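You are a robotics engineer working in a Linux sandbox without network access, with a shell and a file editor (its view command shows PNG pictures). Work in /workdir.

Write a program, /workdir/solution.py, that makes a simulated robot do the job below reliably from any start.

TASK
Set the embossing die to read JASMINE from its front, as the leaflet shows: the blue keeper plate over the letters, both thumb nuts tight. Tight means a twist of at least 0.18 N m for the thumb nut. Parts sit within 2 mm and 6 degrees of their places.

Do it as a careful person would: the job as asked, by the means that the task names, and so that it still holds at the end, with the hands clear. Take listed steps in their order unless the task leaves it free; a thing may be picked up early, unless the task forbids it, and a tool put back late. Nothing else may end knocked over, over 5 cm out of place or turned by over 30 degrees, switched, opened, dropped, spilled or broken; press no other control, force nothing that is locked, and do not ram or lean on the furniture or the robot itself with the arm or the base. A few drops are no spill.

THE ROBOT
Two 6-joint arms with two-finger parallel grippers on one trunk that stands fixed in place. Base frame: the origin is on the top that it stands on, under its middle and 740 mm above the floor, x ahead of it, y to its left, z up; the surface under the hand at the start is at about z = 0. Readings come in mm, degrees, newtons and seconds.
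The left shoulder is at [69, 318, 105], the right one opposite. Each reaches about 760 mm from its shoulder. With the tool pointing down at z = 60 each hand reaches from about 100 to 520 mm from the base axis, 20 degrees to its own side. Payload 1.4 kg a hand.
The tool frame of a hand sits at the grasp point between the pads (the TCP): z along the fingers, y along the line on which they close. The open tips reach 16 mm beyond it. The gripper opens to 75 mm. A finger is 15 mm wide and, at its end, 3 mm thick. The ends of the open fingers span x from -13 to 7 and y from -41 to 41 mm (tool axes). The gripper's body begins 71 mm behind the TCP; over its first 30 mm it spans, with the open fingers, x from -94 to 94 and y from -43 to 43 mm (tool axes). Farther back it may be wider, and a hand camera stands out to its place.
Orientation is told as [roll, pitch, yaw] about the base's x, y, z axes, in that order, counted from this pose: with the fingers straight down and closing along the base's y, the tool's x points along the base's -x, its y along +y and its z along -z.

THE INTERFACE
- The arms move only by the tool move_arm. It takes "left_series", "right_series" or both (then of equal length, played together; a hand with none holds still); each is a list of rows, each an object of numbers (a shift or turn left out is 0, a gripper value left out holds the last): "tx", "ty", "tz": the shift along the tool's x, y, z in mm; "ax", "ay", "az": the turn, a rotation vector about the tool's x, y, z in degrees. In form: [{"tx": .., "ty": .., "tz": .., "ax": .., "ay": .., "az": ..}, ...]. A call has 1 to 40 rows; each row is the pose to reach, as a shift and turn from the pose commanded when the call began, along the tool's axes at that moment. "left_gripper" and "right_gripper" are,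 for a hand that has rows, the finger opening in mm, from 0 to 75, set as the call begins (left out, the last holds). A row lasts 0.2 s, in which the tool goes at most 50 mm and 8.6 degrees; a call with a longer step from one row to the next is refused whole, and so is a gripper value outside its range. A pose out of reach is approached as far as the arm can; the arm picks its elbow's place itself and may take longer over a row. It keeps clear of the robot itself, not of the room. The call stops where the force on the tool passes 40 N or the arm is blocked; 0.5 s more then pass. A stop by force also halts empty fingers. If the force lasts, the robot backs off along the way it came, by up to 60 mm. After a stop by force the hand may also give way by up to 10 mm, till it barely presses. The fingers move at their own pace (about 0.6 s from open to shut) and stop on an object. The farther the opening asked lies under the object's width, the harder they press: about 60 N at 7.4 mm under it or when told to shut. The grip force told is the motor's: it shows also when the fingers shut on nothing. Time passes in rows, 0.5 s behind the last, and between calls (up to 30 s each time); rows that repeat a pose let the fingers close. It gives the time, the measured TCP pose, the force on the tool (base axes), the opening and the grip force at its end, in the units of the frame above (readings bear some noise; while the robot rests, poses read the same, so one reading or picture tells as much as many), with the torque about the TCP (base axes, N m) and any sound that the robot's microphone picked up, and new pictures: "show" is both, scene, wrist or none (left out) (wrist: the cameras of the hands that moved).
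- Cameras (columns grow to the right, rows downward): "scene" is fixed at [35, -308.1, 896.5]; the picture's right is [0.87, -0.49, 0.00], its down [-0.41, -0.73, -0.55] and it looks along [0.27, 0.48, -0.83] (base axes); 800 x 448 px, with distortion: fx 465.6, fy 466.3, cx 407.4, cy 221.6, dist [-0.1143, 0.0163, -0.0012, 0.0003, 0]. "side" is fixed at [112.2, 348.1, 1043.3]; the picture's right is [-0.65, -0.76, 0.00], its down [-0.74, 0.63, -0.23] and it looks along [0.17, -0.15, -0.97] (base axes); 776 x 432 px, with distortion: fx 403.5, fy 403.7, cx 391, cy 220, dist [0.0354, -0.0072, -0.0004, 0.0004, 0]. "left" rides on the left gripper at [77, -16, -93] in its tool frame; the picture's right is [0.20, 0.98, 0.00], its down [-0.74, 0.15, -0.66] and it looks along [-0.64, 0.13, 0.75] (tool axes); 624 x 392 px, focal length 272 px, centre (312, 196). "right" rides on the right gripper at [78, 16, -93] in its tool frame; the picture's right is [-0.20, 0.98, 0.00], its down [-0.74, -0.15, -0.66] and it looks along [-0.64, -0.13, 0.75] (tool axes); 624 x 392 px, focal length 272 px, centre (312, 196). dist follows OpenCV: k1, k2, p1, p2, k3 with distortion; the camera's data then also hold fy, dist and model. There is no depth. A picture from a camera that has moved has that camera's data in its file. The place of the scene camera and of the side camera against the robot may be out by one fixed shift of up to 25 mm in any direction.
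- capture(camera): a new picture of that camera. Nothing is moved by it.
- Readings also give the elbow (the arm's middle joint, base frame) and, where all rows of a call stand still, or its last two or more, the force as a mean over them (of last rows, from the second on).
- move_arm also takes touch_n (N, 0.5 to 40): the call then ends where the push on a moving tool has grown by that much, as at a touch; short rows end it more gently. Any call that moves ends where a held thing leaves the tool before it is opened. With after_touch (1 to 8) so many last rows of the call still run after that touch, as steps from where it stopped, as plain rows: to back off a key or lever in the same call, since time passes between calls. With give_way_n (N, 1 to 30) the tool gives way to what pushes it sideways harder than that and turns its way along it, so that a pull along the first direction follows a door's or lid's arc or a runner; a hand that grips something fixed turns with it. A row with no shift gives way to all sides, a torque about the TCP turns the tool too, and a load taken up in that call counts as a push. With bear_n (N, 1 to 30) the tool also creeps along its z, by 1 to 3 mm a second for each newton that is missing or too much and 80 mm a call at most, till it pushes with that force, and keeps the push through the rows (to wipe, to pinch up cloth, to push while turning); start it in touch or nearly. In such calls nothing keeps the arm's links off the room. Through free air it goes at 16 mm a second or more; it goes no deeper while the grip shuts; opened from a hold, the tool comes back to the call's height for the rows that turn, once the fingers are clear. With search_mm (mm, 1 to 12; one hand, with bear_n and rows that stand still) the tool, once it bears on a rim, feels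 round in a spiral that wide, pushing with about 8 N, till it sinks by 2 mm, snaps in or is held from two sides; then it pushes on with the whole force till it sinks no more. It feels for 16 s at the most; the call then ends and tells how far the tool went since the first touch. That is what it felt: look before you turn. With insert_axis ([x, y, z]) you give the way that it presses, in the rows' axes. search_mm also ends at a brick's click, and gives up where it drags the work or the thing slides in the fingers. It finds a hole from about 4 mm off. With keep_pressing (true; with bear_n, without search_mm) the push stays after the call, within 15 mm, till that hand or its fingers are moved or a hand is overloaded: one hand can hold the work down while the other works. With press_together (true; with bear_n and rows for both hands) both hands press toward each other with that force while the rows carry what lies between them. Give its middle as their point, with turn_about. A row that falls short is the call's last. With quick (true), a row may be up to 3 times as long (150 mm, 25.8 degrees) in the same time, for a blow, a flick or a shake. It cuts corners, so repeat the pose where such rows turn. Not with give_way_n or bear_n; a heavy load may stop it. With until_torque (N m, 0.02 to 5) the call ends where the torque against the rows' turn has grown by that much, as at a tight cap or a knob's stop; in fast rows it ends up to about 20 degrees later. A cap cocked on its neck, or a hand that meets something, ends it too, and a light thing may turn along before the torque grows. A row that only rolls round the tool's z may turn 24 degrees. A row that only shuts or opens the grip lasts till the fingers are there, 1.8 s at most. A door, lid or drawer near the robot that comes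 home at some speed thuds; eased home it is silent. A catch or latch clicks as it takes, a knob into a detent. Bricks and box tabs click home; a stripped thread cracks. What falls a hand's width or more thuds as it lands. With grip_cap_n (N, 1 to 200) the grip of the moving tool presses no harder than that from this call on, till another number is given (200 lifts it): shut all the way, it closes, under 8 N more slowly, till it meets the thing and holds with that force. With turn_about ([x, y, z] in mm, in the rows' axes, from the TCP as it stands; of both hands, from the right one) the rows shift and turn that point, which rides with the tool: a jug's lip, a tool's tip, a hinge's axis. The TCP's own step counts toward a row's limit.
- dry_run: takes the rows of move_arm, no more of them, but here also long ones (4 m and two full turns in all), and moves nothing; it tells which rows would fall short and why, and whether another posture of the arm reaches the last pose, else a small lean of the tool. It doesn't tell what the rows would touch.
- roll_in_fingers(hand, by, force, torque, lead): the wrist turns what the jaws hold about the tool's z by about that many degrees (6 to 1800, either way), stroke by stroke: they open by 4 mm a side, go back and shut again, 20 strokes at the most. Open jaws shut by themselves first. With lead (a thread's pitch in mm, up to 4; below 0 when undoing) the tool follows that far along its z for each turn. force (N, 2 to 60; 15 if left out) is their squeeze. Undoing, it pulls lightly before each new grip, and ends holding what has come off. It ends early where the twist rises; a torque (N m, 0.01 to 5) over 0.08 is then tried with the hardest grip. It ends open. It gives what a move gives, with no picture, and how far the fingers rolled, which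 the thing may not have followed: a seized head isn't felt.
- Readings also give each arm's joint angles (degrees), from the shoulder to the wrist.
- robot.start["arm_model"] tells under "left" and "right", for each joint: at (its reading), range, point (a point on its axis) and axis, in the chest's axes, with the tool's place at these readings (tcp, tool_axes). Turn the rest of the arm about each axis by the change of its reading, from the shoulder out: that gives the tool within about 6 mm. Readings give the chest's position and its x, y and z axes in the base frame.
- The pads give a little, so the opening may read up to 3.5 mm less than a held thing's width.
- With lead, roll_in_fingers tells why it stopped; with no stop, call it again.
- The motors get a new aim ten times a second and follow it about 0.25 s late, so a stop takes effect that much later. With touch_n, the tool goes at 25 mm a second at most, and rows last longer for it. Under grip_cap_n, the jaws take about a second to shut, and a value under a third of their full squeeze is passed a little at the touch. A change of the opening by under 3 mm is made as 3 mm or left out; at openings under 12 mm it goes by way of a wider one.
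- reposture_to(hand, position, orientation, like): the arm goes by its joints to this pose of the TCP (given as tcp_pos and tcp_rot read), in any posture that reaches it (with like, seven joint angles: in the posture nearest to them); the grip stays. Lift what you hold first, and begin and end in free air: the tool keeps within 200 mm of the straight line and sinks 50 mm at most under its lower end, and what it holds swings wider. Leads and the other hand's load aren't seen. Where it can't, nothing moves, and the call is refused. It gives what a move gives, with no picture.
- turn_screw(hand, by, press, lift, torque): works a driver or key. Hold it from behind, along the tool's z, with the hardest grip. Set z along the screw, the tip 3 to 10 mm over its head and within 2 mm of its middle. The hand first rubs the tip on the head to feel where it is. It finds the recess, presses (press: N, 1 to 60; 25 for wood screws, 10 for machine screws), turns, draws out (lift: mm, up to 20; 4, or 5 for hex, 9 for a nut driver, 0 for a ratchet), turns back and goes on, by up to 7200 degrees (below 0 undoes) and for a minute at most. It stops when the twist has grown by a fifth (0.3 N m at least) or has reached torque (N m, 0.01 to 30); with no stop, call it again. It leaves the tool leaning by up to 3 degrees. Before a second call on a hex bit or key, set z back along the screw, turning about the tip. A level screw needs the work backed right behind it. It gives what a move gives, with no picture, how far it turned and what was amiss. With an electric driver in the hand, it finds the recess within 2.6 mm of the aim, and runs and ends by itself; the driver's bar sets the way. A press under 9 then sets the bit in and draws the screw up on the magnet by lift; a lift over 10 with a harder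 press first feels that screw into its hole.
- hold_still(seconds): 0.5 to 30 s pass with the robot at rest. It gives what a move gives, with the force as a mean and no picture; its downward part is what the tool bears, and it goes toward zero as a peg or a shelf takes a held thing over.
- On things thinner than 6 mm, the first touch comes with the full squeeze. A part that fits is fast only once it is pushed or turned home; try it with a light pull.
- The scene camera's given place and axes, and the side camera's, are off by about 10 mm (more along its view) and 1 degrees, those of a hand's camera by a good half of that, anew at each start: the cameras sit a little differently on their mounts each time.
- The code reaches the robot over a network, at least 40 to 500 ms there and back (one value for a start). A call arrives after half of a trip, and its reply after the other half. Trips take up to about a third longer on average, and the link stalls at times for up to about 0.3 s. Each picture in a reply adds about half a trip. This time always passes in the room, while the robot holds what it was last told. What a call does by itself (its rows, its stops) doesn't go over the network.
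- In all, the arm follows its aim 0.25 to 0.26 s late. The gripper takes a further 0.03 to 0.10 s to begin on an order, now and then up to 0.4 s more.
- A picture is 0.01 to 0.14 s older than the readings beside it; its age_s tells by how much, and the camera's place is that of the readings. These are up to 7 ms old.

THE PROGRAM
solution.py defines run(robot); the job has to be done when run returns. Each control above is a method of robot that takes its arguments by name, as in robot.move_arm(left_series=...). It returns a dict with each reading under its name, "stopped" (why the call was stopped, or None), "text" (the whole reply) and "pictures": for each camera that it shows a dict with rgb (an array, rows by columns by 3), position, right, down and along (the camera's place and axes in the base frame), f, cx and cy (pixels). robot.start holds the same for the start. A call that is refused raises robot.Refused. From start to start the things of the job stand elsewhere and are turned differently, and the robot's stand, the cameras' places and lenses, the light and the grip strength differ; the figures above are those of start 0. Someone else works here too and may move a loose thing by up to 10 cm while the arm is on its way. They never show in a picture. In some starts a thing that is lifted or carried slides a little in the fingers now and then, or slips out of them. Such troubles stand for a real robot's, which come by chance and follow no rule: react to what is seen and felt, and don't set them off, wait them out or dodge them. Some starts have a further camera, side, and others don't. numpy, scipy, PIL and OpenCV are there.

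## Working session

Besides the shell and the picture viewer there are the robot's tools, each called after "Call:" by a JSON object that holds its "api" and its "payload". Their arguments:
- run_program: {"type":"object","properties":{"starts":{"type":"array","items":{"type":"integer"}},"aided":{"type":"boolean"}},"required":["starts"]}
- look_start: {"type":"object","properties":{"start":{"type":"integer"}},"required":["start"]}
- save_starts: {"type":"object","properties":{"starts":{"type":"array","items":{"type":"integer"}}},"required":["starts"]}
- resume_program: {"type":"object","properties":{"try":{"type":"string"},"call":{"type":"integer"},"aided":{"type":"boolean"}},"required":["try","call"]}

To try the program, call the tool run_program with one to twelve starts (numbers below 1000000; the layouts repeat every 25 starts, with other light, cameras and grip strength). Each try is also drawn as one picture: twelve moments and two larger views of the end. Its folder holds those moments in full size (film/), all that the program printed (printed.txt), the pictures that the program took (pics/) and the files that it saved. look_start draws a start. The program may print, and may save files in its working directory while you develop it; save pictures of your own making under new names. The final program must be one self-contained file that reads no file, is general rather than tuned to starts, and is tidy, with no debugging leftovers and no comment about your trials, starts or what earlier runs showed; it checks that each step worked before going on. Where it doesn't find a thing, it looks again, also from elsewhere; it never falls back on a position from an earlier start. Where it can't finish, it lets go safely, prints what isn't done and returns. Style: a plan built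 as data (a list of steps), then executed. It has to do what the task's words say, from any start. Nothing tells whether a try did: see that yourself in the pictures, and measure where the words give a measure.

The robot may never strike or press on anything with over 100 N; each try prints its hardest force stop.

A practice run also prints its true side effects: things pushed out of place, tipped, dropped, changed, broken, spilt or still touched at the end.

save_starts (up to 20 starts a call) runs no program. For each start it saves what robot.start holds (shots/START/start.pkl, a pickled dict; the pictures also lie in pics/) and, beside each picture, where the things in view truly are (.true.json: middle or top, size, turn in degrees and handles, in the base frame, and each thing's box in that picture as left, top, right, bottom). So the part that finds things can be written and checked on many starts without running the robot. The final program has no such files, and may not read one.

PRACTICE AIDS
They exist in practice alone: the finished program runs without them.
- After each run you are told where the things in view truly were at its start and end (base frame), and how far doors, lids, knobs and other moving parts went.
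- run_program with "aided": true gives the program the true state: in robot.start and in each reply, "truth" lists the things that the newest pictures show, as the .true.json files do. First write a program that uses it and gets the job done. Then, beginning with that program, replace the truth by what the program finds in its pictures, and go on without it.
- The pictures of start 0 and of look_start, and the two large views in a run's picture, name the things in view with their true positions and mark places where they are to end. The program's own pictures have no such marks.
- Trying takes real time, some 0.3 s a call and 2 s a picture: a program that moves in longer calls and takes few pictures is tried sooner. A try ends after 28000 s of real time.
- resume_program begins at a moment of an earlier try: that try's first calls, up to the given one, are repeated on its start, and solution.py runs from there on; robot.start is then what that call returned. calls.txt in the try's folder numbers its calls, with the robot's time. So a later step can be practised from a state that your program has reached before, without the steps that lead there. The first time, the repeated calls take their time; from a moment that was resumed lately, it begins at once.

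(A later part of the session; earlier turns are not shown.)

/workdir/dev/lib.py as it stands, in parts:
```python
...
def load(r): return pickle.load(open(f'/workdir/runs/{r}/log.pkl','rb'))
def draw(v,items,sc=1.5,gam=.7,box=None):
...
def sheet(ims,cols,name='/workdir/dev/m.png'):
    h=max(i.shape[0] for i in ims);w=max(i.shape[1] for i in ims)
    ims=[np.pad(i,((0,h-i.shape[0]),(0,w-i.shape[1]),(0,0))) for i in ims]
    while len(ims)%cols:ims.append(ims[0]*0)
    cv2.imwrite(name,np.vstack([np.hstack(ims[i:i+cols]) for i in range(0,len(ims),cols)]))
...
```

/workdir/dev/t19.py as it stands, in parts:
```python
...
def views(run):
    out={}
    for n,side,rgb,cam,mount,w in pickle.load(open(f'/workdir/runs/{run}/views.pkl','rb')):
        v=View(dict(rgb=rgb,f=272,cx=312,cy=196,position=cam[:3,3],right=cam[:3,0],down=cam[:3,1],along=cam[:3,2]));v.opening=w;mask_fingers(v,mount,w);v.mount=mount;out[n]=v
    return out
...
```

```bash
cd /workdir; sed -n '/lay the keeper/,$p' runs/034_start0/out.txt | cut -c1-220
```

```text
[212|485s] ===== lay the keeper plate
[212|485s] move plate right cost 2.9 tilt 24 final
[215|496s] spot r plate 20 [-0.61  5.55 -4.29 -0.19  1.39 -0.01] 0.68 229 [ 471. -140.   14.] 81 ([468.0, -146.0, 18.0], -100.0, 0)
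[219|506s] again [-0.11 -0.43  0.22  0.05 -0.09 -0.06] 0.68 249
[220|508s] play 2 0 None w 47.3 60.1 [ 0.07 -0.11 -0.01] [-2.3 -0.6  0. ] 
[223|514s] held [-0.13  0.08 -0.26 -0.   -0.05  0.  ] 0.5/174 0.5/181 0.5/183 0.6/186 0.5/184 0.3/106 0.3/114 ([359.0, 126.0, 86.0], -90.0, 1)
[223|514s] die r NONE 0.95 53
[231|537s] aimed [ 0.29  0.38 29.47 -0.14  0.12 -0.06]
[232|539s] feel 0 [ 0.4   2.48  3.79  0.65 -0.5   0.2 ] [ 1.5  2.5 -0.8]
[233|542s] feel 0.8 [ 0.74  2.73  3.09  0.69 -0.3   0.37] [-1.6 -2.3 -3.1]
[234|546s] feel 1.5 [ 1.28  2.08  1.45  0.74 -0.38  0.08] [-1.3 -2.8 -2.5]
[235|548s] feel 0 [ 1.22  3.17  7.95  1.09 -0.59  0.12] [ 0.2 -0.2 -0.2]
[236|551s] feel 1 [-0.06  1.98  3.79  0.87 -0.47  0.51] [ 1.2  0.  -0.7]
[237|554s] feel 2 [-1.3   0.89  4.78  0.96 -0.11  0.13] [-3.5 -3.  -2.8]
[238|558s] feel 2 [ 0.1   1.09  5.99  0.79 -0.4   0.31] [-3.9 -5.1 -2.9]
[238|558s] work_in False [ 1.38  3.17 22.34  0.79 -0.4   0.31]
[243|564s] held [-0.08 -0.   -0.08 -0.16  1.71 -0.27] 0.5/152 0.5/156 0.5/150 0.5/153 0.5/156 0.2/60 0.4/102 ([359.0, 127.0, 85.0], -90.0, 1)
[243|564s] die r NONE 0.98 55
[251|586s] aimed [-1.83 -2.3  29.81 -0.16  0.24 -0.07]
[252|589s] feel 0 [ 2.64  1.24  3.51  0.8  -0.45 -0.25] [-3.  -3.7 -3.3]
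[253|592s] feel 0.8 [-0.12  2.14  2.62  0.72 -0.15  0.09] [-0.9 -2.5 -2.9]
[254|595s] feel 1.5 [-0.23  2.95  2.83  0.75 -0.05  0.27] [-0.8 -2.9 -3.3]
[255|599s] feel 2.2 [ 2.05  1.93  1.73  0.85 -0.03  0.16] [ 1.7  1.2 -0.5]
[256|601s] feel 0 [-1.37  2.51  1.82  0.73  0.06  0.23] [ 0.9  0.5 -1. ]
[257|604s] feel 0 [-0.74  0.37  3.95  0.21 -0.1   0.04] [-2.5 -3.6 -2.9]
[258|607s] feel 1 [-1.6   0.81  0.84  0.19 -0.19  0.15] [-4.2 -5.9 -4. ]
[259|609s] feel 0 [ 1.8  -1.26  1.42  0.2  -0.2  -0.12] [-3.2 -4.8 -4.2]
[260|612s] feel 0 [ 0.11  0.65  4.78  0.26 -0.03  0.05] [2.3 3.4 0.9]
[261|615s] feel 1 [ 0.89 -0.16  4.05  0.64 -0.18 -0.09] [-1.9 -2.6 -2. ]
[262|618s] feel 2 [-0.51  0.45  4.02  0.43  0.02  0.06] [-2.1 -1.5 -2.1]
[263|622s] feel 2 [-1.57  1.02 -0.67  0.33  0.12  0.26] [-4.1 -6.9 -3.1]
[263|622s] work_in True [-0.69  5.02 -2.58  0.33  0.12  0.26]
[265|626s] done: lay the keeper plate
[265|626s] ===== fasten nut 1
[265|626s] move nut left cost 2.1 tilt 0 final
[268|639s] spot l nut 20 [-1.16 -2.76  0.56 -0.54  0.82  0.01] 0.81 63 [ 194. -146.    0.] 0 [([362.0, -86.0, 9.0], 113.0, 0), ([191.0, -146.0, 9.0], 150.0, 0)]
[272|648s] again [ 0.15  0.17  1.26 -0.01  0.08 -0.  ] 0.87 69
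[276|656s] again [-0.43 -0.    0.28 -0.01  0.01  0.  ] 0.89 70
[277|658s] play 2 0 None w 28.2 60.2 [-0.04  0.01 -0.01] [-1.4  2.8  0.6] 
[280|666s] held [ 0.05  0.09  0.07  0.03  0.15 -0.  ] 0.7/33 0.8/38 0.8/38 0.8/38 0.8/37 0.8/37 0.8/38 [([362.0, -86.0, 9.0], 113.0, 0), ([310.0, 236.0, 85.0], -165.0, 1)]
[280|666s] die l [-0.54  2.78 -2.61 -0.67 -0.35  0.03] 0.77 145
[285|676s] held [ 0.08  0.11  0.07  0.03  0.18 -0.  ] 0.8/38 0.9/42 0.8/36 0.9/40 0.8/39 0.8/38 0.9/41 [([362.0, -86.0, 9.0], 113.0, 0), ([310.0, 239.0, 64.0], -165.0, 1)]
[285|676s] die l [-0.69  2.52 -2.87 -0.56 -0.53  0.01] 0.66 108
[285|676s] aimed [-0.15  0.1  25.26 -0.32  0.19 -0.16]
[286|678s] feel 0 [-0.1   0.16  7.81 -0.2  -0.88 -0.37] [-1.   1.   5.5]
[287|682s] feel 0.8 [ 0.15  0.01  7.75 -0.29 -0.44  0.05] [0.6 1.4 6.5]
[288|685s] feel 1.5 [ 0.09 -0.33  7.63 -0.21 -0.56 -0.  ] [-2.6  1.3  4. ]
[289|688s] feel 2.2 [ 0.34  0.38  7.82 -0.26 -0.75  0.05] [1.  0.1 5.3]
[290|692s] feel 3 [ 0.14 -1.    7.63 -0.21 -0.55 -0.06] [-1.5  1.6  3.9]
[291|695s] feel 3.8 [ 0.2  -1.05  7.7  -0.16 -0.77 -0.08] [3.1 0.5 5.9]
[291|695s] work_in False [ 0.2  -1.05 21.2  -0.16 -0.77 -0.08]
[294|698s] held [ 0.    0.04  0.06  0.01  0.15 -0.  ] 0.8/37 0.8/36 0.7/34 0.9/41 0.8/36 0.8/37 0.9/41 [([362.0, -86.0, 9.0], 113.0, 0), ([309.0, 239.0, 79.0], -165.0, 1)]
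[294|698s] die l [-0.38  1.21 -3.1  -0.33 -0.1   0.03] 0.74 136
[299|708s] held [ 0.04  0.04  0.01  0.01  0.11 -0.  ] 0.8/35 0.8/37 0.8/34 0.8/39 0.8/36 0.8/38 0.8/38 [([362.0, -86.0, 9.0], 113.0, 0), ([311.0, 238.0, 62.0], -164.0, 1)]
[299|708s] die l [-0.56  0.96 -2.49 -0.27 -0.31 -0.07] 0.69 106
[302|716s] held [ 0.02  0.02 -0.02  0.01  0.08 -0.  ] 0.9/41 0.9/41 0.9/40 0.9/43 0.8/39 0.9/41 0.9/43 [([362.0, -86.0, 9.0], 113.0, 0), ([310.0, 238.0, 63.0], -164.0, 2)]
[302|716s] die l [-0.35  1.68 -2.49 -0.42 -0.28 -0.03] 0.67 103
[302|716s] aimed [ 0.21  0.06 23.8   0.21 -0.16 -0.06]
[303|718s] feel 0 [ 0.17 -0.6   6.93 -0.44 -0.92 -0.38] [-2.1  0.7  4. ]
[304|722s] feel 0.8 [ 0.18 -0.75  7.03 -0.55 -0.99 -0.07] [-0.4  0.4  2.6]
[305|725s] feel 1.5 [ 0.33 -0.3   6.95 -0.63 -0.87 -0.12] [-1.  -0.3  3.9]
[306|728s] feel 2.2 [ 0.52 -0.73  6.97 -0.52 -0.48 -0.05] [0.1 0.8 4.6]
[307|732s] feel 3 [-0.34 -1.4   2.63 -0.42 -0.11 -0.3 ] [1.6 1.  0.2]
[308|735s] feel 3.8 [-0.32 -1.58 -1.27  0.07  0.08 -0.3 ] [ 1.4 -1.4  0.2]
[308|735s] work_in True [-0.32 -1.58  9.87  0.07  0.08 -0.3 ]
[310|738s] strokes left 240 0
[312|742s] die l [-1.12 -0.17  0.94  0.09  2.27  0.08] 0.65 316
[312|742s] nut height 4.393917604256615 0.96 [([362.0, -86.0, 9.0], 113.0, 0), ([310.0, 236.0, 49.0], -165.0, 0)]
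[316|754s] play 2 24.0 None w 28.4 34.7 [-0.04 -0.06  0.  ] [0.  1.1 0.1] 
[317|762s] play 35 None None w 28.6 36.1 [-0.12 -0.05 -0.01] [ 3.8 -1.6 -0.4] 
[321|776s] play 2 24.0 None w 28.4 35.1 [ 0.   -0.02  0.07] [-0.4 -0.1 -0.2] 
[322|784s] play 35 None None w 27.9 33.2 [-0.16 -0.29  0.03] [-0.4 -1.9  0.4] 
[326|797s] play 2 24.0 None w 27.9 30.1 [ 0.05 -0.2  -0.01] [ 0.5 -0.1  0.1] 
[327|806s] play 35 None None w 27.9 29.9 [-0.09 -0.25  0.08] [ 1.2 -2.5 -1.5] 
[329|808s] die l [ 0.05 -1.65 -0.03 -0.17 -2.85 -0.04] 0.53 154
[329|808s] nut height 3.7155163556470647 0.87 [([362.0, -86.0, 9.0], 113.0, 0), ([310.0, 236.0, 46.0], -146.0, 0)]
[332|820s] play 2 24.0 None w 28.6 35.5 [0.01 0.24 0.03] [ 0.2 -0.3 -0.4] 
[333|830s] play 35 None None w 27.9 31.4 [0.1  0.31 0.11] [ 4.8 -2.9 -1.3] 
[337|844s] play 2 24.0 None w 28.4 35.5 [0.03 0.24 0.01] [ 0.  -0.5  0. ] 
[338|852s] play 35 None None w 27.7 32.4 [0.02 0.25 0.1 ] [ 3.9 -1.2  1. ] 
[342|865s] play 2 24.0 None w 28.4 35.7 [-0.02  0.22  0.01] [-0.3 -0.2  0.2] 
[343|872s] play 35 None None w 27.9 33.0 [0.01 0.1  0.09] [ 3.2 -1.4 -1.6] 
[345|875s] die l [ 0.29 -2.34 -1.94 -0.27  3.18  0.11] 0.76 218
[345|875s] nut height 2.2902764963113853 0.73 [([362.0, -86.0, 9.0], 113.0, 0), ([310.0, 236.0, 44.0], -146.0, 0)]
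[348|887s] play 2 24.0 None w 28.2 29.9 [-0.01 -0.04  0.01] [-0.3  1.1  0.7] 
[349|896s] play 35 None None w 27.9 29.3 [-0.12 -0.16  0.05] [ 1.4 -1.   1.5] 
[353|910s] play 2 24.0 None w 28.2 29.9 [ 0.01 -0.17  0.03] [0.4 0.7 0.9] 
[354|919s] play 35 None None w 27.9 28.6 [ 0.01 -0.09  0.12] [ 4.3 -2.  -0.5] 
[358|932s] play 2 24.0 None w 28.2 29.9 [ 0.   -0.14  0.04] [ 0.9 -0.3  0.9] 
[359|940s] play 35 None None w 27.9 28.8 [-0.21 -0.38  0.05] [-0.6 -1.   0.2] 
[361|942s] die l [ 0.59 -1.02  0.21 -0.05 -3.43  0.07] 0.65 166
[361|942s] nut height -1.7110759247582958 0.80 [([362.0, -86.0, 9.0], 113.0, 0), ([310.0, 236.0, 41.0], -145.0, 0)]
[363|946s] play 2 0 None w 28.4 59.6 [-0.03  0.43 -0.01] [ 0.4  1.7 -0.3] 
[364|951s] STOPPED move_arm stopped in row 16 (left hand): the torque grew by the amount asked; the commanded pose is now the measured one
[364|951s] play 18 None stopped in row 16 (left hand): the torque grew by the amount asked; the commanded pose is now the measured one w 27.5 60.1 [0.26 0.36 0.06] [-0.2 -0.1 -0.2] left joints allow a turn about the tool
[367|955s] done: fasten nut 1
[367|955s] ===== fasten nut 2
[367|955s] move nut left cost 2.1 tilt 0 final
[369|964s] spot l nut 20 [-0.96  0.02 -1.84 -1.46  0.51  0.03] 0.92 73 [364. -84.   0.] 0 [([362.0, -86.0, 9.0], 113.0, 0), ([310.0, 236.0, 41.0], -169.0, 0)]
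[373|974s] again [ 0.57  0.53  0.69 -0.09  0.09 -0.  ] 0.73 58
[375|976s] again [ 0.09  0.16  0.14 -0.05  0.03 -0.  ] 0.84 66
[376|977s] play 2 0 None w 27.9 60.5 [ 0.09 -0.01  0.02] [ 1.7 -1.7  3.5] 
[379|982s] held [-0.12  0.12 -0.19  0.03  0.14 -0.  ] 0.8/36 0.8/36 0.8/36 0.8/36 0.8/36 0.8/36 0.8/35 [([307.0, 24.0, 82.0], 113.0, 2), ([310.0, 236.0, 41.0], -169.0, 0)]
[379|982s] die l [-0.37  2.27  0.14  0.27  0.28  0.41] 0.58 178
[384|992s] held [ 0.03  0.1  -0.09  0.03 -0.05 -0.  ] 0.8/38 0.8/37 0.8/36 0.8/37 0.8/37 0.8/37 0.8/37 [([310.0, 27.0, 64.0], 114.0, 2), ([310.0, 236.0, 41.0], -169.0, 0)]
[384|992s] die l [-0.6   0.63  0.66  0.04  0.79  0.12] 0.65 171
[387|999s] held [ 0.01  0.05 -0.05  0.01  0.01 -0.  ] 0.8/38 0.8/37 0.8/39 0.8/37 0.9/40 0.8/36 0.8/38 [([310.0, 23.0, 66.0], 114.0, 2), ([310.0, 236.0, 41.0], -169.0, 0)]
[387|999s] die l [-0.98  0.59  0.77  0.05  1.03  0.12] 0.64 162
[390|1007s] held [ 0.05  0.05  0.01  0.01 -0.   -0.  ] 0.9/40 0.8/39 0.8/39 0.9/40 0.8/39 0.8/36 0.9/42 [([310.0, 26.0, 67.0], 113.0, 2), ([310.0, 236.0, 41.0], -169.0, 0)]
[390|1007s] die l [-0.67  1.05  0.82  0.21  0.96  0.21] 0.64 171
[390|1007s] aimed [ 0.09 -0.43 24.82 -0.16 -0.08 -0.26]
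[391|1009s] feel 0 [ 1.42  0.12  4.38 -0.41 -0.48  0.2 ] [ 0.9 -0.6  3.2]
[392|1013s] feel 0.8 [ 0.53 -0.98  2.61 -0.63 -0.11  0.01] [ 0.6 -0.5 -0.4]
[393|1016s] feel 1.5 [-0.76 -1.78  0.48 -0.32 -0.05 -0.11] [-0.2 -0.1 -0.5]
[394|1018s] feel 0 [ 0.55 -0.35  1.41 -0.26 -0.21  0.07] [-0.2 -1.2  0.1]
[394|1018s] work_in True [-0.2  -2.13  7.91 -0.26 -0.21  0.07]
[396|1022s] strokes left 235 0
[398|1027s] die l [ 0.22 -0.5  -0.46 -0.66  0.42 -0.43] 0.66 200
[398|1027s] nut height 5.857105227648155 0.91 [([310.0, 24.0, 49.0], 113.0, 0), ([310.0, 236.0, 41.0], -169.0, 0)]
[402|1038s] play 2 24.0 None w 28.2 28.9 [0.08 0.07 0.  ] [ 1.2 -1.3  1.2] 
[403|1050s] play 34 None None w 27.9 28.2 [-0.01  0.11  0.06] [ 3.3 -4.6 -0.1] 
[407|1063s] play 2 24.0 None w 28.4 35.9 [-0.03  0.06 -0.01] [-0.5  0.8  0.5] 
[408|1073s] play 34 None None w 28.4 35.0 [-0.21  0.04  0.08] [ 2.  -4.2  0.3] 
[412|1086s] play 2 24.0 None w 28.4 35.2 [ 0.07  0.12 -0.01] [ 0.9 -0.9 -0.1] 
[413|1099s] play 34 None None w 27.7 31.7 [-0.13  0.01  0.01] [ 2.7 -2.7  0.2] 
[415|1101s] die l [ 0.49 -0.03 -1.95 -0.36  0.54  0.05] 0.80 214
[415|1101s] nut height 6.496371712128557 0.64 [([310.0, 24.0, 46.0], 148.0, 0), ([310.0, 236.0, 41.0], -169.0, 0)]
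[418|1114s] play 2 24.0 None w 28.2 35.5 [ 0.01 -0.04  0.  ] [-0.2 -0.1  0. ] 
[419|1123s] play 34 None None w 28.2 34.6 [0.1  0.12 0.07] [ 1.9 -3.3  0.6] 
[423|1136s] play 2 24.0 None w 28.4 35.3 [ 0.05  0.06 -0.03] [ 0.2  0.9 -0.6] 
[424|1148s] play 34 None None w 28.4 34.8 [0.01 0.03 0.06] [ 1.  -3.3  0.1] 
[428|1161s] play 2 24.0 None w 27.9 29.5 [ 0.03  0.05 -0.01] [ 0.6 -0.5  0.5] 
[429|1172s] play 34 None None w 27.9 29.7 [0.   0.11 0.09] [ 1.4 -3.   0.2] 
[431|1174s] die l [ 0.31 -0.36 -1.15 -0.3   0.49 -0.04] 0.81 215
[431|1174s] nut height 4.434563175514413 0.59 [([310.0, 24.0, 44.0], 180.0, 0), ([310.0, 236.0, 41.0], -169.0, 0)]
[434|1186s] play 2 24.0 None w 28.4 35.6 [ 0.05  0.06 -0.02] [-0.9  1.5  0.2] 
[435|1198s] play 34 None None w 28.2 35.0 [0.15 0.11 0.07] [ 3.6 -5.7  0.3] 
[439|1211s] play 2 24.0 None w 28.2 35.5 [ 0.02  0.1  -0.01] [-2.3  1.  -0.4] 
[440|1222s] play 34 None None w 27.9 33.6 [-0.19 -0.16  0.08] [-1.3  1.1 -0.4] 
[443|1232s] play 2 24.0 None w 27.7 29.7 [ 0.01  0.09 -0.03] [ 3.  -0.6  0.4] 
[444|1245s] play 34 None None w 27.7 29.3 [-0.24 -0.05  0.06] [ 0.6 -2.1 -0.4] 
[446|1247s] die l [ 0.18 -0.07 -1.4  -0.32  0.49 -0.11] 0.82 219
[446|1247s] nut height 1.4089369444241981 0.53 [([310.0, 24.0, 41.0], -149.0, 0), ([310.0, 236.0, 41.0], -169.0, 0)]
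[449|1259s] play 2 24.0 None w 28.2 35.4 [-0.02 -0.05  0.03] [-0.6  0.9  0.2] 
[450|1265s] STOPPED move_arm stopped in row 16 (left hand): the torque grew by the amount asked; the commanded pose is now the measured one
[450|1265s] play 34 None stopped in row 16 (left hand): the torque grew by the amount asked; the commanded pose is now the measured one w 28.2 35.3 [ 0.01  0.02 -0.02] [0.5 0.9 0.3] left joints allow a turn about the too
[453|1267s] die l [ 0.12 -0.3  -0.36 -0.83  0.6  -0.41] 0.67 181
[453|1267s] nut height -1.4375389684139108 0.79 [([310.0, 24.0, 41.0], 108.0, 0), ([310.0, 236.0, 41.0], -169.0, 0)]
[455|1270s] play 2 0 None w 28.4 60.3 [ 0.02 -0.02  0.02] [ 1.3 -1.3  0.2] 
[456|1272s] STOPPED move_arm stopped in row 3 (left hand): the torque grew by the amount asked; the commanded pose is now the measured one
[456|1272s] play 16 None stopped in row 3 (left hand): the torque grew by the amount asked; the commanded pose is now the measured one w 28.4 59.7 [ 0.07  0.   -0.02] [ 0.  -1.2  0.6] left joints allow a turn about the t
[459|1276s] done: fasten nut 2
[460|1280s] real 1236.6297478675842 cpu 51.330962876
```

View /workdir/runs/034_start0/film.png

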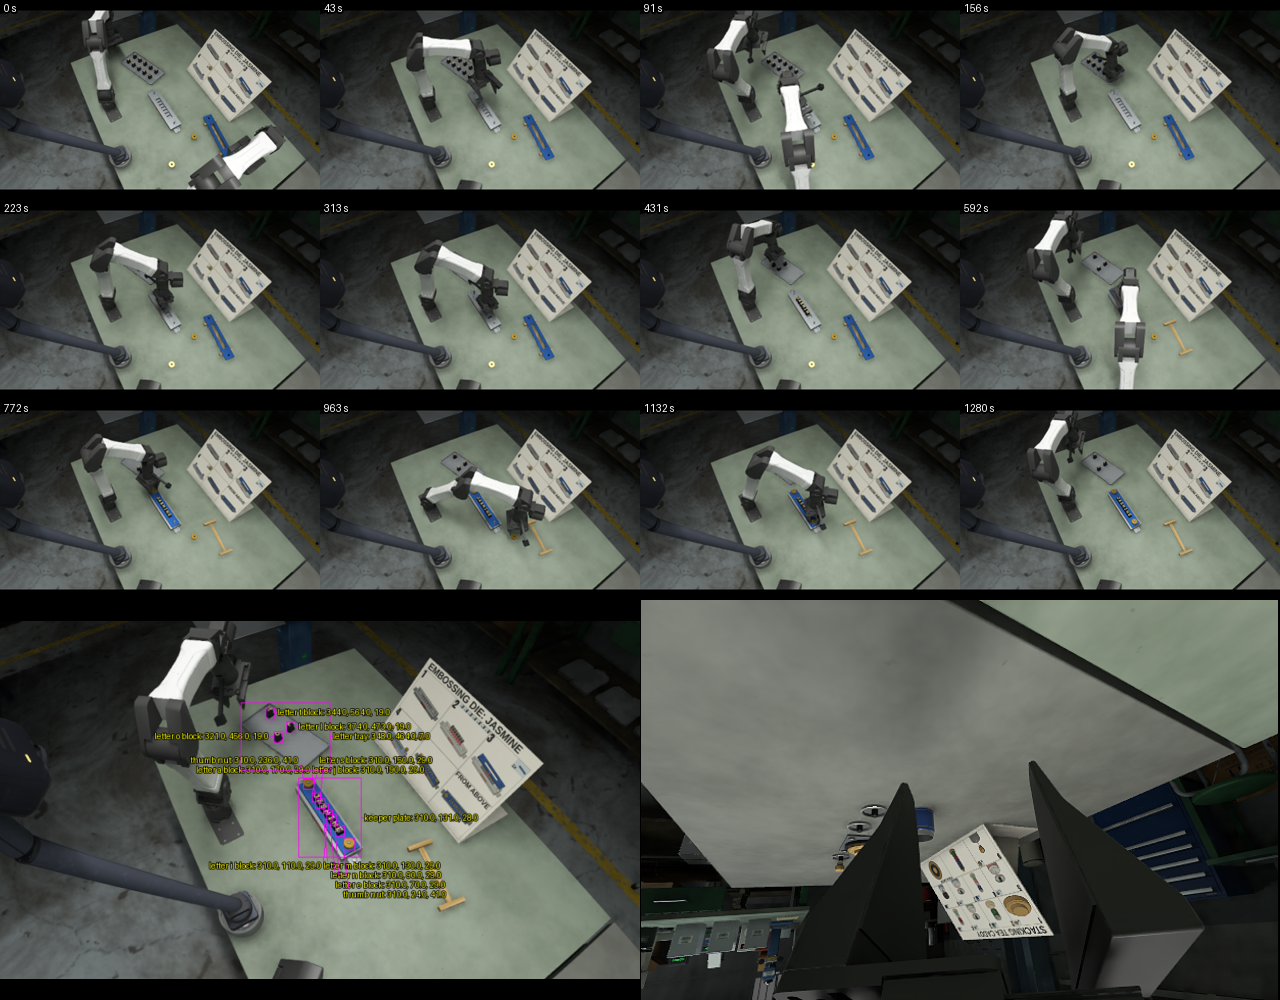

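```bash
cd /workdir; sed -n '/fetch the far/,/===== set the/p' runs/034_start3/out.txt | cut -c1-200 | head -90; echo ......; sed -n '/lay the keeper/,$p' runs/034_start3/out.txt | cut -c1-200 | head -60
```

```text
[54|151s] ===== fetch the far parts
[54|151s] move nut right cost 6.6 tilt 66 spot [ 480. -190.    0.] 30 rim True
[56|160s] spot r nut 20 [-6.54 -5.33  0.39  0.06 -0.5  -0.02] 0.88 51 [ 773. -137.    0.] 0 [([592.0, 88.0, 9.0], 104.0, 0), ([774.0, -104.0, 9.0], 26.0, 0)]
[58|163s] again [ 0.02 -0.44 -0.25 -0.03  0.17 -0.  ] 0.86 57
[61|169s] play 2 0 None w 11.2 52.8 [0.07 0.01 0.03] [-1.7 -0.4  3.1] 
[71|192s] spot r nut 130 [ -2.62   1.74 -10.92  -0.81   0.18 -29.99] 0.88 66 [ 477. -188.    0.] 0 [([592.0, 88.0, 9.0], 104.0, 0), ([486.0, -167.0, 9.0], 65.0, 0)]
[71|192s] move nut left cost 4.5 tilt 34 spot [ 390. -130.    0.] -60 rim False
[74|210s] spot l nut 20 [ 0.35 -0.06 -0.17 -0.4  -0.01 -0.01] 0.87 68 [597.  66.   0.] 0 [([592.0, 88.0, 9.0], 104.0, 0), ([486.0, -167.0, 9.0], 65.0, 0)]
[78|220s] again [-0.25 -1.08  0.27  0.22 -0.05  0.  ] 0.90 71
[79|221s] play 2 0 None w 28.2 52.8 [ 0.02 -0.01 -0.01] [ 0.5 -0.6  0.4] 
[86|236s] spot l nut 130 [-1.33  4.88 -0.59  0.86 -0.01 60.01] 0.90 70 [ 389. -125.    0.] 0 [([391.0, -110.0, 9.0], 44.0, 0), ([486.0, -167.0, 9.0], 65.0, 0)]
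[86|236s] move plate right cost 7.8 tilt 66 spot [ 600.  -280.    12.5] 0 rim True
[89|254s] spot r plate 20 [-1.37  1.39  0.28  0.15 -0.17 -0.46] 0.83 379 [754.  98.  14.] 28 ([748.0, 125.0, 18.0], 31.0, 0)
[93|264s] again [-0.04 -1.14 -1.48 -0.19  0.22 -0.22] 0.85 370
[97|273s] again [-0.64 -0.02 -0.14 -0.17 -0.04  0.14] 0.83 363
[100|281s] play 2 0 None w 0.0 40.5 [-0.01  0.05 -0.07] [-3.2 -1.7  4.2] 
[100|281s] trouble with 'fetch the far parts': the plate is not held as it should be
[108|303s] spot l plate 130 [12.01  6.28 13.64 -0.02 -0.31  0.73] 0.99 469 [759.  99.  14.] 29 ([751.0, 127.0, 18.0], 31.0, 0)
[108|303s] move plate right cost 8.1 tilt 66 spot [ 570.  -220.    12.5] 30 rim True
[111|321s] spot r plate 20 [ 3.73  5.27 -1.6  -0.64 -1.11 -1.34] 0.61 280 [763. 105.  14.] 27 ([751.0, 127.0, 18.0], 31.0, 0)
[115|331s] again [-0.93  1.21 -0.93  0.03  0.56 -0.23] 0.52 232
[119|341s] again [ 0.96 -0.92 -0.12 -0.03  0.02  0.23] 0.58 260
[122|349s] play 2 0 None w 0.0 41.0 [ 0.02 -0.02 -0.05] [-2.9 -1.9  4.1] 
[122|349s] trouble with 'fetch the far parts': the plate is not held as it should be
[127|367s] spot l plate 130 [ 8.31  0.57 11.67  0.07 -0.24  0.68] 0.97 462 [766. 103.  14.] 29 ([757.0, 130.0, 18.0], 30.0, 0)
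[127|367s] move plate right cost 8.1 tilt 66 spot [ 570.  -220.    12.5] 30 rim True
[130|385s] spot r plate 20 [ 5.02  1.86 -0.37 -0.37 -0.86 -1.67] 0.60 277 [771. 105.  14.] 27 ([757.0, 130.0, 18.0], 30.0, 0)
[134|396s] again [-0.17  1.22 -1.63 -0.72  0.39  0.56] 0.55 241
[138|405s] again [-0.93  1.42 -0.64 -0.25 -0.12  0.23] 0.56 248
[141|413s] play 2 0 None w 0.0 41.1 [-0.04  0.06 -0.06] [-1.8 -0.2  3.7] 
[141|413s] trouble with 'fetch the far parts': the plate is not held as it should be
[146|432s] spot l plate 130 [ 4.8  -2.83 11.91 -0.04 -0.26  0.41] 0.96 458 [770. 103.  14.] 28 ([762.0, 131.0, 18.0], 30.0, 0)
[146|432s] move plate right cost 8.1 tilt 66 spot [ 570.  -220.    12.5] 30 rim True
[149|450s] spot r plate 20 [ 0.64 -2.87  1.89 -0.13  0.01 -0.94] 0.75 341 [770. 100.  14.] 27 ([762.0, 131.0, 18.0], 30.0, 0)
[152|457s] again [-0.47  1.92  1.71 -0.29 -0.12  0.13] 0.73 314
[156|466s] again [ 0.25 -0.28 -0.15 -0.06 -0.02 -0.06] 0.79 348
[159|472s] play 2 0 None w 9.0 53.4 [ 0.34 -0.76 -0.02] [-0.3  0.2  3.4] 
[168|500s] spot r plate 130 [ 8.9  -5.88 -9.51 -4.55 -4.45  0.56] 0.72 306 [ 579. -226.    0.] 31 ([577.0, -201.0, 4.0], 32.0, 0)
[168|500s] done: fetch the far parts
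[168|500s] ===== set the letter E
......
[330|863s] ===== lay the keeper plate
[330|863s] move plate right cost 2.8 tilt 24 final
[332|867s] spot r plate 20 [-5.89  3.8  -0.5   0.34  1.12 -1.02] 0.75 229 [ 573. -222.    0.] 30 ([577.0, -201.0, 4.0], 32.0, 0)
[336|877s] again [-0.37  0.86 -0.13 -0.43 -0.53  0.07] 0.86 275
[340|886s] again [ 0.38 -0.57 -0.4  -0.38 -0.27 -0.08] 0.86 275
[341|887s] play 2 0 None w 47.3 52.4 [-0.08  0.19  0.03] [ 3.7 -0.3  2.2] 
[344|892s] held [-0.07 -0.21 -0.08  0.1  -0.15  0.1 ] 0.6/175 0.6/176 0.6/175 0.7/186 0.6/178 0.3/85 0.2/67 ([516.0, -88.0, 78.0], 0.0, 1)
[344|892s] die r [ 0.25  1.01  0.7  -0.02 -0.15  0.13] 1.00 85
[348|903s] aimed [ 0.4   0.24 33.35  0.01 -0.21 -0.09]
[349|906s] feel 0 [ 2.95  1.1   4.5   0.68 -1.03  0.09] [-0.9 -0.6 -2.9]
[350|909s] feel 0.8 [ 2.72  1.11  6.92  0.52 -1.12  0.15] [-1.2 -0.6 -2.2]
[351|913s] feel 1.5 [ 3.42 -0.15  4.91  0.6  -1.02  0.  ] [ 2.1  0.4 -1.9]
[352|916s] feel 2.2 [ 3.99  0.75  7.64  0.54 -1.4   0.14] [ 2.7  1.5 -0.6]
[353|919s] feel 3 [ 4.02  0.4   6.94  0.77 -1.5   0.12] [ 5.9  3.4 -0.2]
[354|923s] feel 3.8 [ 5.57  0.08  7.18  0.78 -1.41  0.06] [-1.4 -1.5 -2.4]
[354|923s] work_in False [ 5.57  0.08 28.68  0.78 -1.41  0.06]
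[357|927s] held [-0.06 -0.17 -0.17  0.01  1.57 -0.23] 0.7/185 0.6/177 0.6/177 0.6/173 0.7/189 0.2/57 0.3/82 ([519.0, -89.0, 82.0], 1.0, 0)
[357|927s] die r [ 0.55 -0.38  0.73 -0.02  0.08  0.12] 0.95 91
[365|950s] aimed [-0.7   0.61 27.78 -0.12  0.24  0.2 ]
[366|953s] feel 0 [ 3.96  1.1   2.    0.39 -0.95  0.1 ] [-1.3 -1.8 -3.2]
[367|956s] feel 0 [ 2.58  1.68  8.46  0.82 -1.07  0.21] [-6.7 -4.3 -3.4]
[368|959s] feel 1 [ 2.47  1.81  4.51  0.47 -0.86  0.1 ] [-6.3 -3.3 -4. ]
[369|962s] feel 2 [ 5.73  0.27  6.75  0.65 -1.44  0.07] [ 2.3  1.3 -0.6]
[370|966s] feel 2 [ 6.02  0.47  5.94  0.57 -1.35 -0.06] [-1.  -0.2 -2.3]
[370|966s] work_in False [ 9.98  1.57 27.44  0.57 -1.35 -0.06]
[373|970s] held [ 0.   -0.08 -0.03  0.01  1.16 -0.19] 0.7/196 0.7/194 0.7/195 0.7/191 0.7/188 0.2/47 0.2/66 ([520.0, -89.0, 79.0], 0.0, 1)
[373|970s] die r [ 0.85 -0.79  1.06  0.01 -0.05  0.06] 0.95 92
[381|994s] aimed [ 0.96  2.41 34.75  0.11 -0.38  0.19]
[382|996s] feel 0 [ 3.91  1.31  1.52  0.35 -0.87  0.04] [ 2.5  1.4 -1.6]
[383|999s] feel 0 [ 3.37  0.92  7.61  0.68 -1.18  0.09] [-2.6 -2.3 -1.8]
[384|1002s] feel 1 [ 3.61  0.09  5.2   0.67 -1.09 -0.05] [-0.3 -0.4 -2.2]
[385|1006s] feel 2 [ 3.77  1.75  6.55  0.75 -1.38  0.08] [-0.6 -0.8 -1.6]
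[386|1009s] feel 2 [ 4.02  1.73  6.87  0.68 -1.47  0.15] [ 1.2  0.8 -1.4]
[386|1009s] work_in False [ 7.94  3.04 28.37  0.68 -1.47  0.15]
[387|1010s] trouble with 'lay the keeper plate': the plate does not go onto its seat
[394|1025s] spot r plate 130 [-0.87 -4.57 -1.47 -0.91 -0.29 -0.27] 0.76 255 [ 569. -225.    0.] 30 ([575.0, -201.0, 4.0], 32.0, 0)
[394|1025s] move plate right cost 2.8 tilt 24 final
[396|1029s] spot r plate 20 [ 2.14  4.17 -0.68 -0.72  0.51  0.1 ] 0.82 234 [ 571. -220.    0.] 30 ([575.0, -201.0, 4.0], 32.0, 0)
[400|1040s] again [ 0.47 -0.93  0.    0.   -0.37 -0.06] 0.87 276
[404|1048s] again [-0.64  1.36 -0.09 -0.04 -0.08  0.21] 0.88 279
[405|1050s] play 2 0 None w 47.3 52.6 [ 0.1  -0.12  0.05] [-1.4 -0.8  0.4] 
[408|1055s] held [-0.12 -0.27 -0.16 -0.06 -0.13 -0.19] 0.6/173 0.6/177 0.6/176 0.6/171 0.6/176 0.3/89 0.3/78 ([518.0, -89.0, 79.0], 0.0, 1)
[408|1055s] die r [ 0.95 -0.27  0.84 -0.09 -0.07 -0.06] 0.95 94
[412|1066s] aimed [-0.71  0.12 31.85 -0.04 -0.11 -0.07]
[413|1069s] feel 0 [ 3.03  0.59  1.3   0.32 -0.88  0.05] [-5.1 -2.8 -3.1]
[414|1071s] feel 0 [ 4.84  1.7   7.56  0.67 -1.49  0.22] [ 1.7  1.5 -0.4]
[415|1075s] feel 1 [ 4.19  2.42  5.46  0.66 -1.48  0.27] [9.1 5.3 1.4]
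[416|1078s] feel 2 [ 3.7   0.63  7.87  0.67 -1.4   0.19] [ 2.5  0.6 -0.6]
[417|1081s] feel 2 [ 4.86  0.03  8.68  0.67 -1.5   0.06] [ 2.5  0.8 -0.2]
[417|1081s] work_in False [ 7.89  0.63 30.18  0.67 -1.5   0.06]
[420|1086s] held [ 0.07 -0.14  0.09  0.03  1.16 -0.1 ] 0.7/189 0.7/189 0.7/190 0.7/183 0.7/189 0.2/48 0.2/70 ([519.0, -89.0, 80.0], 0.0, 1)
[420|1086s] die r [ 0.63 -0.34  0.99 -0.04 -0.03  0.1 ] 0.95 92
[424|1096s] aimed [ 0.09  0.46 30.38  0.03 -0.1  -0.08]
[425|1099s] feel 0 [ 3.15  1.64  2.42  0.38 -0.89  0.13] [ 0.5 -0.2 -1.6]
[426|1102s] feel 0 [ 4.5   0.38  7.18  0.8  -1.3   0.04] [-1.   0.1 -1.8]
[427|1105s] feel 1 [ 4.22  0.98  6.92  0.63 -1.29  0.1 ] [ 2.8  0.8 -0.5]
[428|1108s] feel 2 [ 3.88  1.52  8.5   0.64 -1.3   0.23] [ 1.4  0.2 -1.4]
[429|1112s] feel 2 [ 3.6   0.62  8.57  0.73 -1.52  0.15] [-3.8 -3.2 -3.3]
[429|1112s] work_in False [ 6.75  2.27 30.07  0.73 -1.52  0.15]
[432|1116s] held [ 0.   -0.04 -0.05  0.07  1.23 -0.07] 0.7/191 0.7/192 0.7/192 0.7/193 0.7/191 0.2/46 0.3/89 ([519.0, -90.0, 79.0], 0.0, 1)
```

```bash
cd /workdir; rm -f dev/m.png; cat dev/ov.py | head -20; python3 dev/ov.py 034_start0 2 780 0285_die 0302_die 0312_die 0329_die 0223_die 0223_held
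```

```text
import sys,glob,cv2
sys.path.insert(0,'/workdir/dev')
from lib import sheet
run,cols,wd=sys.argv[1],int(sys.argv[2]),int(sys.argv[3]);ims=[]
for p in sys.argv[4:]:
    for f in sorted(glob.glob(f'/workdir/runs/{run}/{p}' if '/' in p else f'/workdir/runs/{run}/ov/*{p}*')):
        im=cv2.imread(f);im=cv2.resize(im,(wd,int(wd*im.shape[0]/im.shape[1])),interpolation=cv2.INTER_AREA);cv2.putText(im,f.split('/')[-1][:-4],(4,14),0,.5,(0,255,255),1);ims.append(im)
sheet(ims,cols)
```

View /workdir/dev/m.png

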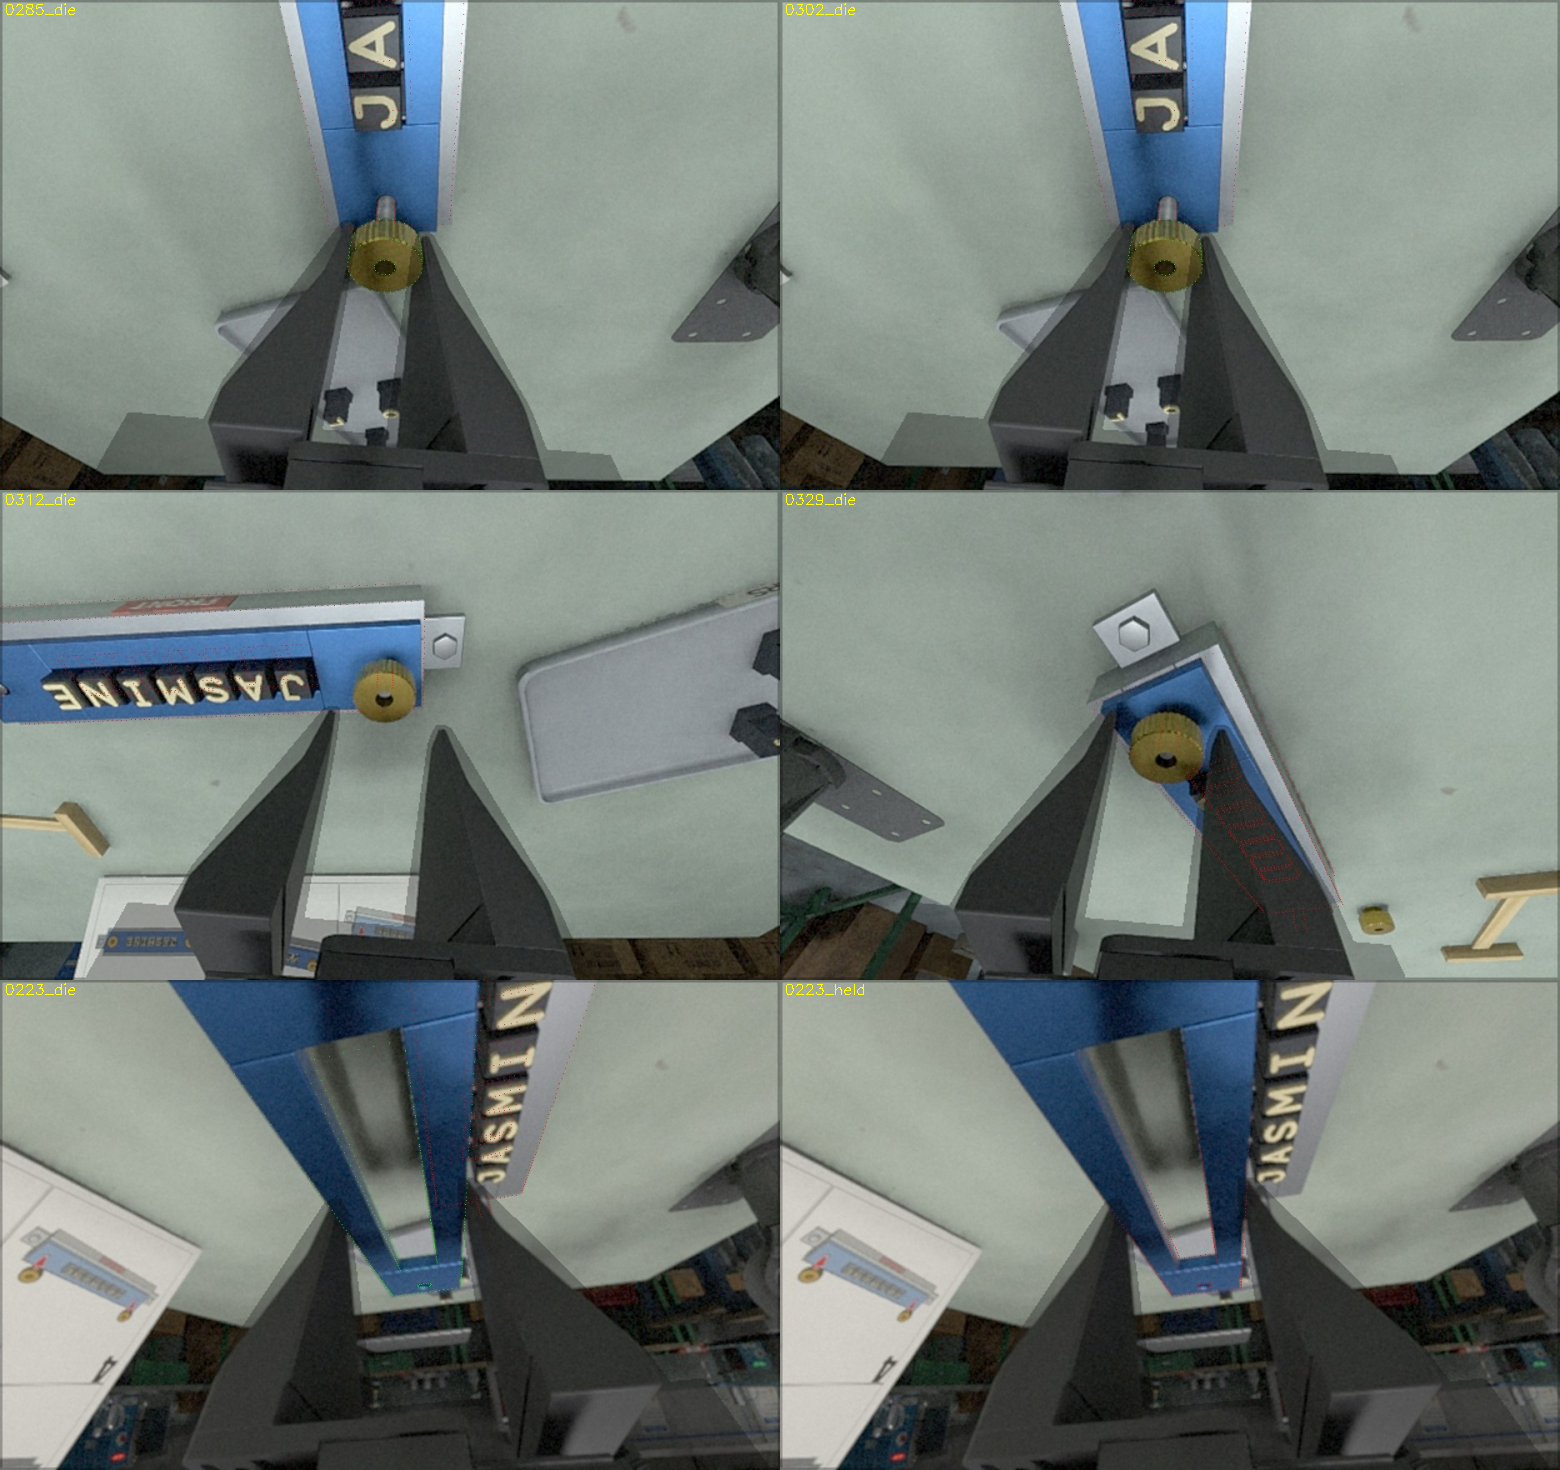

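```bash
cd /workdir; cat dev/lib.py | head -70; cat dev/t19.py | head -30; cat dev/dims.py
```

```text
import glob,pickle,json,sys,time
for _f in sorted(glob.glob('/workdir/src/*.py')): exec(compile(open(_f).read(),_f,'exec'))
np.set_printoptions(precision=2,suppress=True,linewidth=170)
def truth(s):
    d={}
    for f in glob.glob(f'/workdir/shots/{s}/pics/*.true.json'):
        for t in json.load(open(f))['things']: d[(t['name'],tuple(t['centre']))]=t
    return list(d.values())
def start(s): return pickle.load(open(f'/workdir/shots/{s}/start.pkl','rb'))
def rpy(r): return Rotation.from_euler('xyz',r,degrees=True).as_matrix()@TOOL_DOWN
def tcp(res,h): return pose(res[h+'_tcp_pos'],rpy(res[h+'_tcp_rot']))
def nominal(h):
    s=1 if h=='left' else -1
    R=np.array([[0.2036*s,0.979,0],[-0.7388,0.1536*s,-0.6563],[-0.6425,0.1338*s,0.7545]]).T
    return pose((77.5,-16*s,-92.8),Rotation.from_matrix(R).as_matrix())
def load(r): return pickle.load(open(f'/workdir/runs/{r}/log.pkl','rb'))
def draw(v,items,sc=1.5,gam=.7,box=None):
    x0,y0,x1,y1=box or (0,0,v.rgb.shape[1],v.rgb.shape[0])
    im=v.rgb*(.6+.4*v.clear[...,None])
    im=(255*(cv2.resize(im[y0:y1,x0:x1,::-1],None,fx=sc,fy=sc,interpolation=cv2.INTER_CUBIC).clip(0,255)/255)**gam).astype(np.uint8)
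    for k,(shape,P) in enumerate(items):
        S=shape(apply(inverse(P),v.camera[:3,3]),v)
        for u in v.project(apply(P,S[:,:3])): 
            u=np.rint(((u-(x0,y0))+.5)*sc-.5).astype(int)
            if 0<=u[0]<im.shape[1]-1 and 0<=u[1]<im.shape[0]-1: im[u[1]:u[1]+1+(sc>=2),u[0]:u[0]+1+(sc>=2)]=[(0,0,255),(0,255,0),(255,0,255)][k%3]
    return im
def sheet(ims,cols,name='/workdir/dev/m.png'):
    h=max(i.shape[0] for i in ims);w=max(i.shape[1] for i in ims)
    ims=[np.pad(i,((0,h-i.shape[0]),(0,w-i.shape[1]),(0,0))) for i in ims]
    while len(ims)%cols:ims.append(ims[0]*0)
    cv2.imwrite(name,np.vstack([np.hstack(ims[i:i+cols]) for i in range(0,len(ims),cols)]))
def plot(series,xr,yr,size=(260,200),title=''):
    im=np.full((size[1],size[0],3),255,np.uint8);f=lambda x,y:(int((x-xr[0])/(xr[1]-xr[0])*size[0]),int((yr[1]-y)/(yr[1]-yr[0])*size[1]))
    cv2.line(im,f(xr[0],0),f(xr[1],0),(180,)*3);cv2.line(im,f(0,yr[0]),f(0,yr[1]),(180,)*3);cv2.rectangle(im,(0,0),(size[0]-1,size[1]-1),(0,0,0))
    for k,(xs,ys) in enumerate(series):
        for x,y in zip(xs,ys):cv2.circle(im,f(x,y),2,[(255,0,0),(0,0,255),(0,150,0),(0,0,0)][k%4],-1)
    cv2.putText(im,title,(3,12),0,.4,(0,0,0));return im
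from lib import *
def views(run):
    out={}
    for n,side,rgb,cam,mount,w in pickle.load(open(f'/workdir/runs/{run}/views.pkl','rb')):
        v=View(dict(rgb=rgb,f=272,cx=312,cy=196,position=cam[:3,3],right=cam[:3,0],down=cam[:3,1],along=cam[:3,2]));v.opening=w;mask_fingers(v,mount,w);v.mount=mount;out[n]=v
    return out
if __name__=='__main__':
  V=views('031_start4');D=flat(340,195,24,46)
  for n in(37,39,41):
    v=V[n];sc,w=search([v],PATTERNS['die'],D[:3,3],28,2.5,46+np.arange(-9,10,3))[0];print(n,round(sc,2),gap(D,w))
    for x in(-40,-20,0,20,40):
        f=fit([v],die_shape,D@pose((x,0,0)),(15,15,3,1,1,4),(8,7,5,3.5,2.5,2));print(x,round(f.share,2),f.count,gap(np.eye(4),inverse(D)@f.pose))
from lib import *
def dimfit(obs,make,x0,names,prior=2.0,iters=4,spread=(10,10,10,4,4,4)):
    """obs: list of [view,pose]; make(x)->shape"""
    x=np.array(x0,float)
    for it in range(iters):
        H=np.eye(len(x))/prior**2;g=(np.array(x0)-x)/prior**2;sh=[]
        for o in obs:
            v=o[0];f=fit([v],make(x),o[1],o[2] if len(o)>2 else spread,(4,3,2,2));o[1]=P0=f.pose;sh.append(f.share)
            eye=apply(inverse(P0),v.camera[:3,3]);S=make(x)(eye,v);G=[]
            for k in range(len(x)):
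                for e in (1e-3,-1e-3,1e-5):
                    S2=make(x+e*np.eye(len(x))[k])(eye,v)
                    if S2.shape==S.shape and np.abs(S2-S).max()<.1:G.append((S2[:,:3]-S[:,:3])/e);break
                else:G.append(0*S[:,:3])
            keep=v.looks('clear',apply(P0,S[:,:3]))>.99;S=S[keep];G=[a[keep] for a in G]
            at,n,d,pl=seek_edges(v,placed(S,inverse(v.camera)@P0),2.5);w=S[:,10]*ramp(pl,.012,.06)/(1+(d/1.)**2)/.25
            P=S[:,:3];dirs=G+[np.tile(a,(len(P),1)) for a in np.eye(3)]+[np.cross(a,P)*np.pi/180 for a in np.eye(3)]
            J=np.stack([((v.project(apply(P0,P+.01*a))-at)*n).sum(1)*100 for a in dirs],1);K=len(G)
            A=J.T@(J*w[:,None]);b=J.T@(w*d);X=A[:K,K:]@np.linalg.inv(A[K:,K:]+np.diag(1/np.array(o[2] if len(o)>2 else spread,float)**2));H=H+A[:K,:K]-X@A[K:,:K];g=g+b[:K]-X@b[K:]
        x=x+np.linalg.solve(H,g)
        print(it,f'{np.mean(sh):.2f}',dict(zip(names,np.round(x,2).tolist())))
    print('sd',np.sqrt(np.diag(np.linalg.inv(H))))
    return x
```

```bash
cd /workdir/dev; cat > t20.py <<'E'
from t19 import *
class U(pickle.Unpickler):
    def persistent_load(s,i):return None
def ck(run,name):return U(open(glob.glob(f'/workdir/runs/{run}/ck_{name}*')[0],'rb')).load()[0]
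if __name__=='__main__':
    V=views('034_start0');b=ck('034_start0','fasten1');D=b.die.pose
    ims=[]
    for n,box in((285,(230,0,410,260)),(312,(200,60,380,200)),(384,(230,0,410,260))):
        v=V[n];ims.append(draw(v,[(closed_die_shape,D)],3.3,.7,box))
    rm=sheet(ims,3)
E
rm -f m.png; python3 t20.py
```

```text
Traceback (most recent call last):
  File "/workdir/dev/t20.py", line 6, in <module>
    V=views('034_start0');b=ck('034_start0','fasten1');D=b.die.pose
                                                         ^^^^^
AttributeError: 'tuple' object has no attribute 'die'
```

View /workdir/dev/m.png

```text
The path /workdir/dev/m.png does not exist. Please provide a valid path.
```

```bash
cd /workdir/dev; sed -i "s/.load()\[0\]$/.load()[0][0]/" t20.py; python3 t20.py
```

```text
(no output)
```

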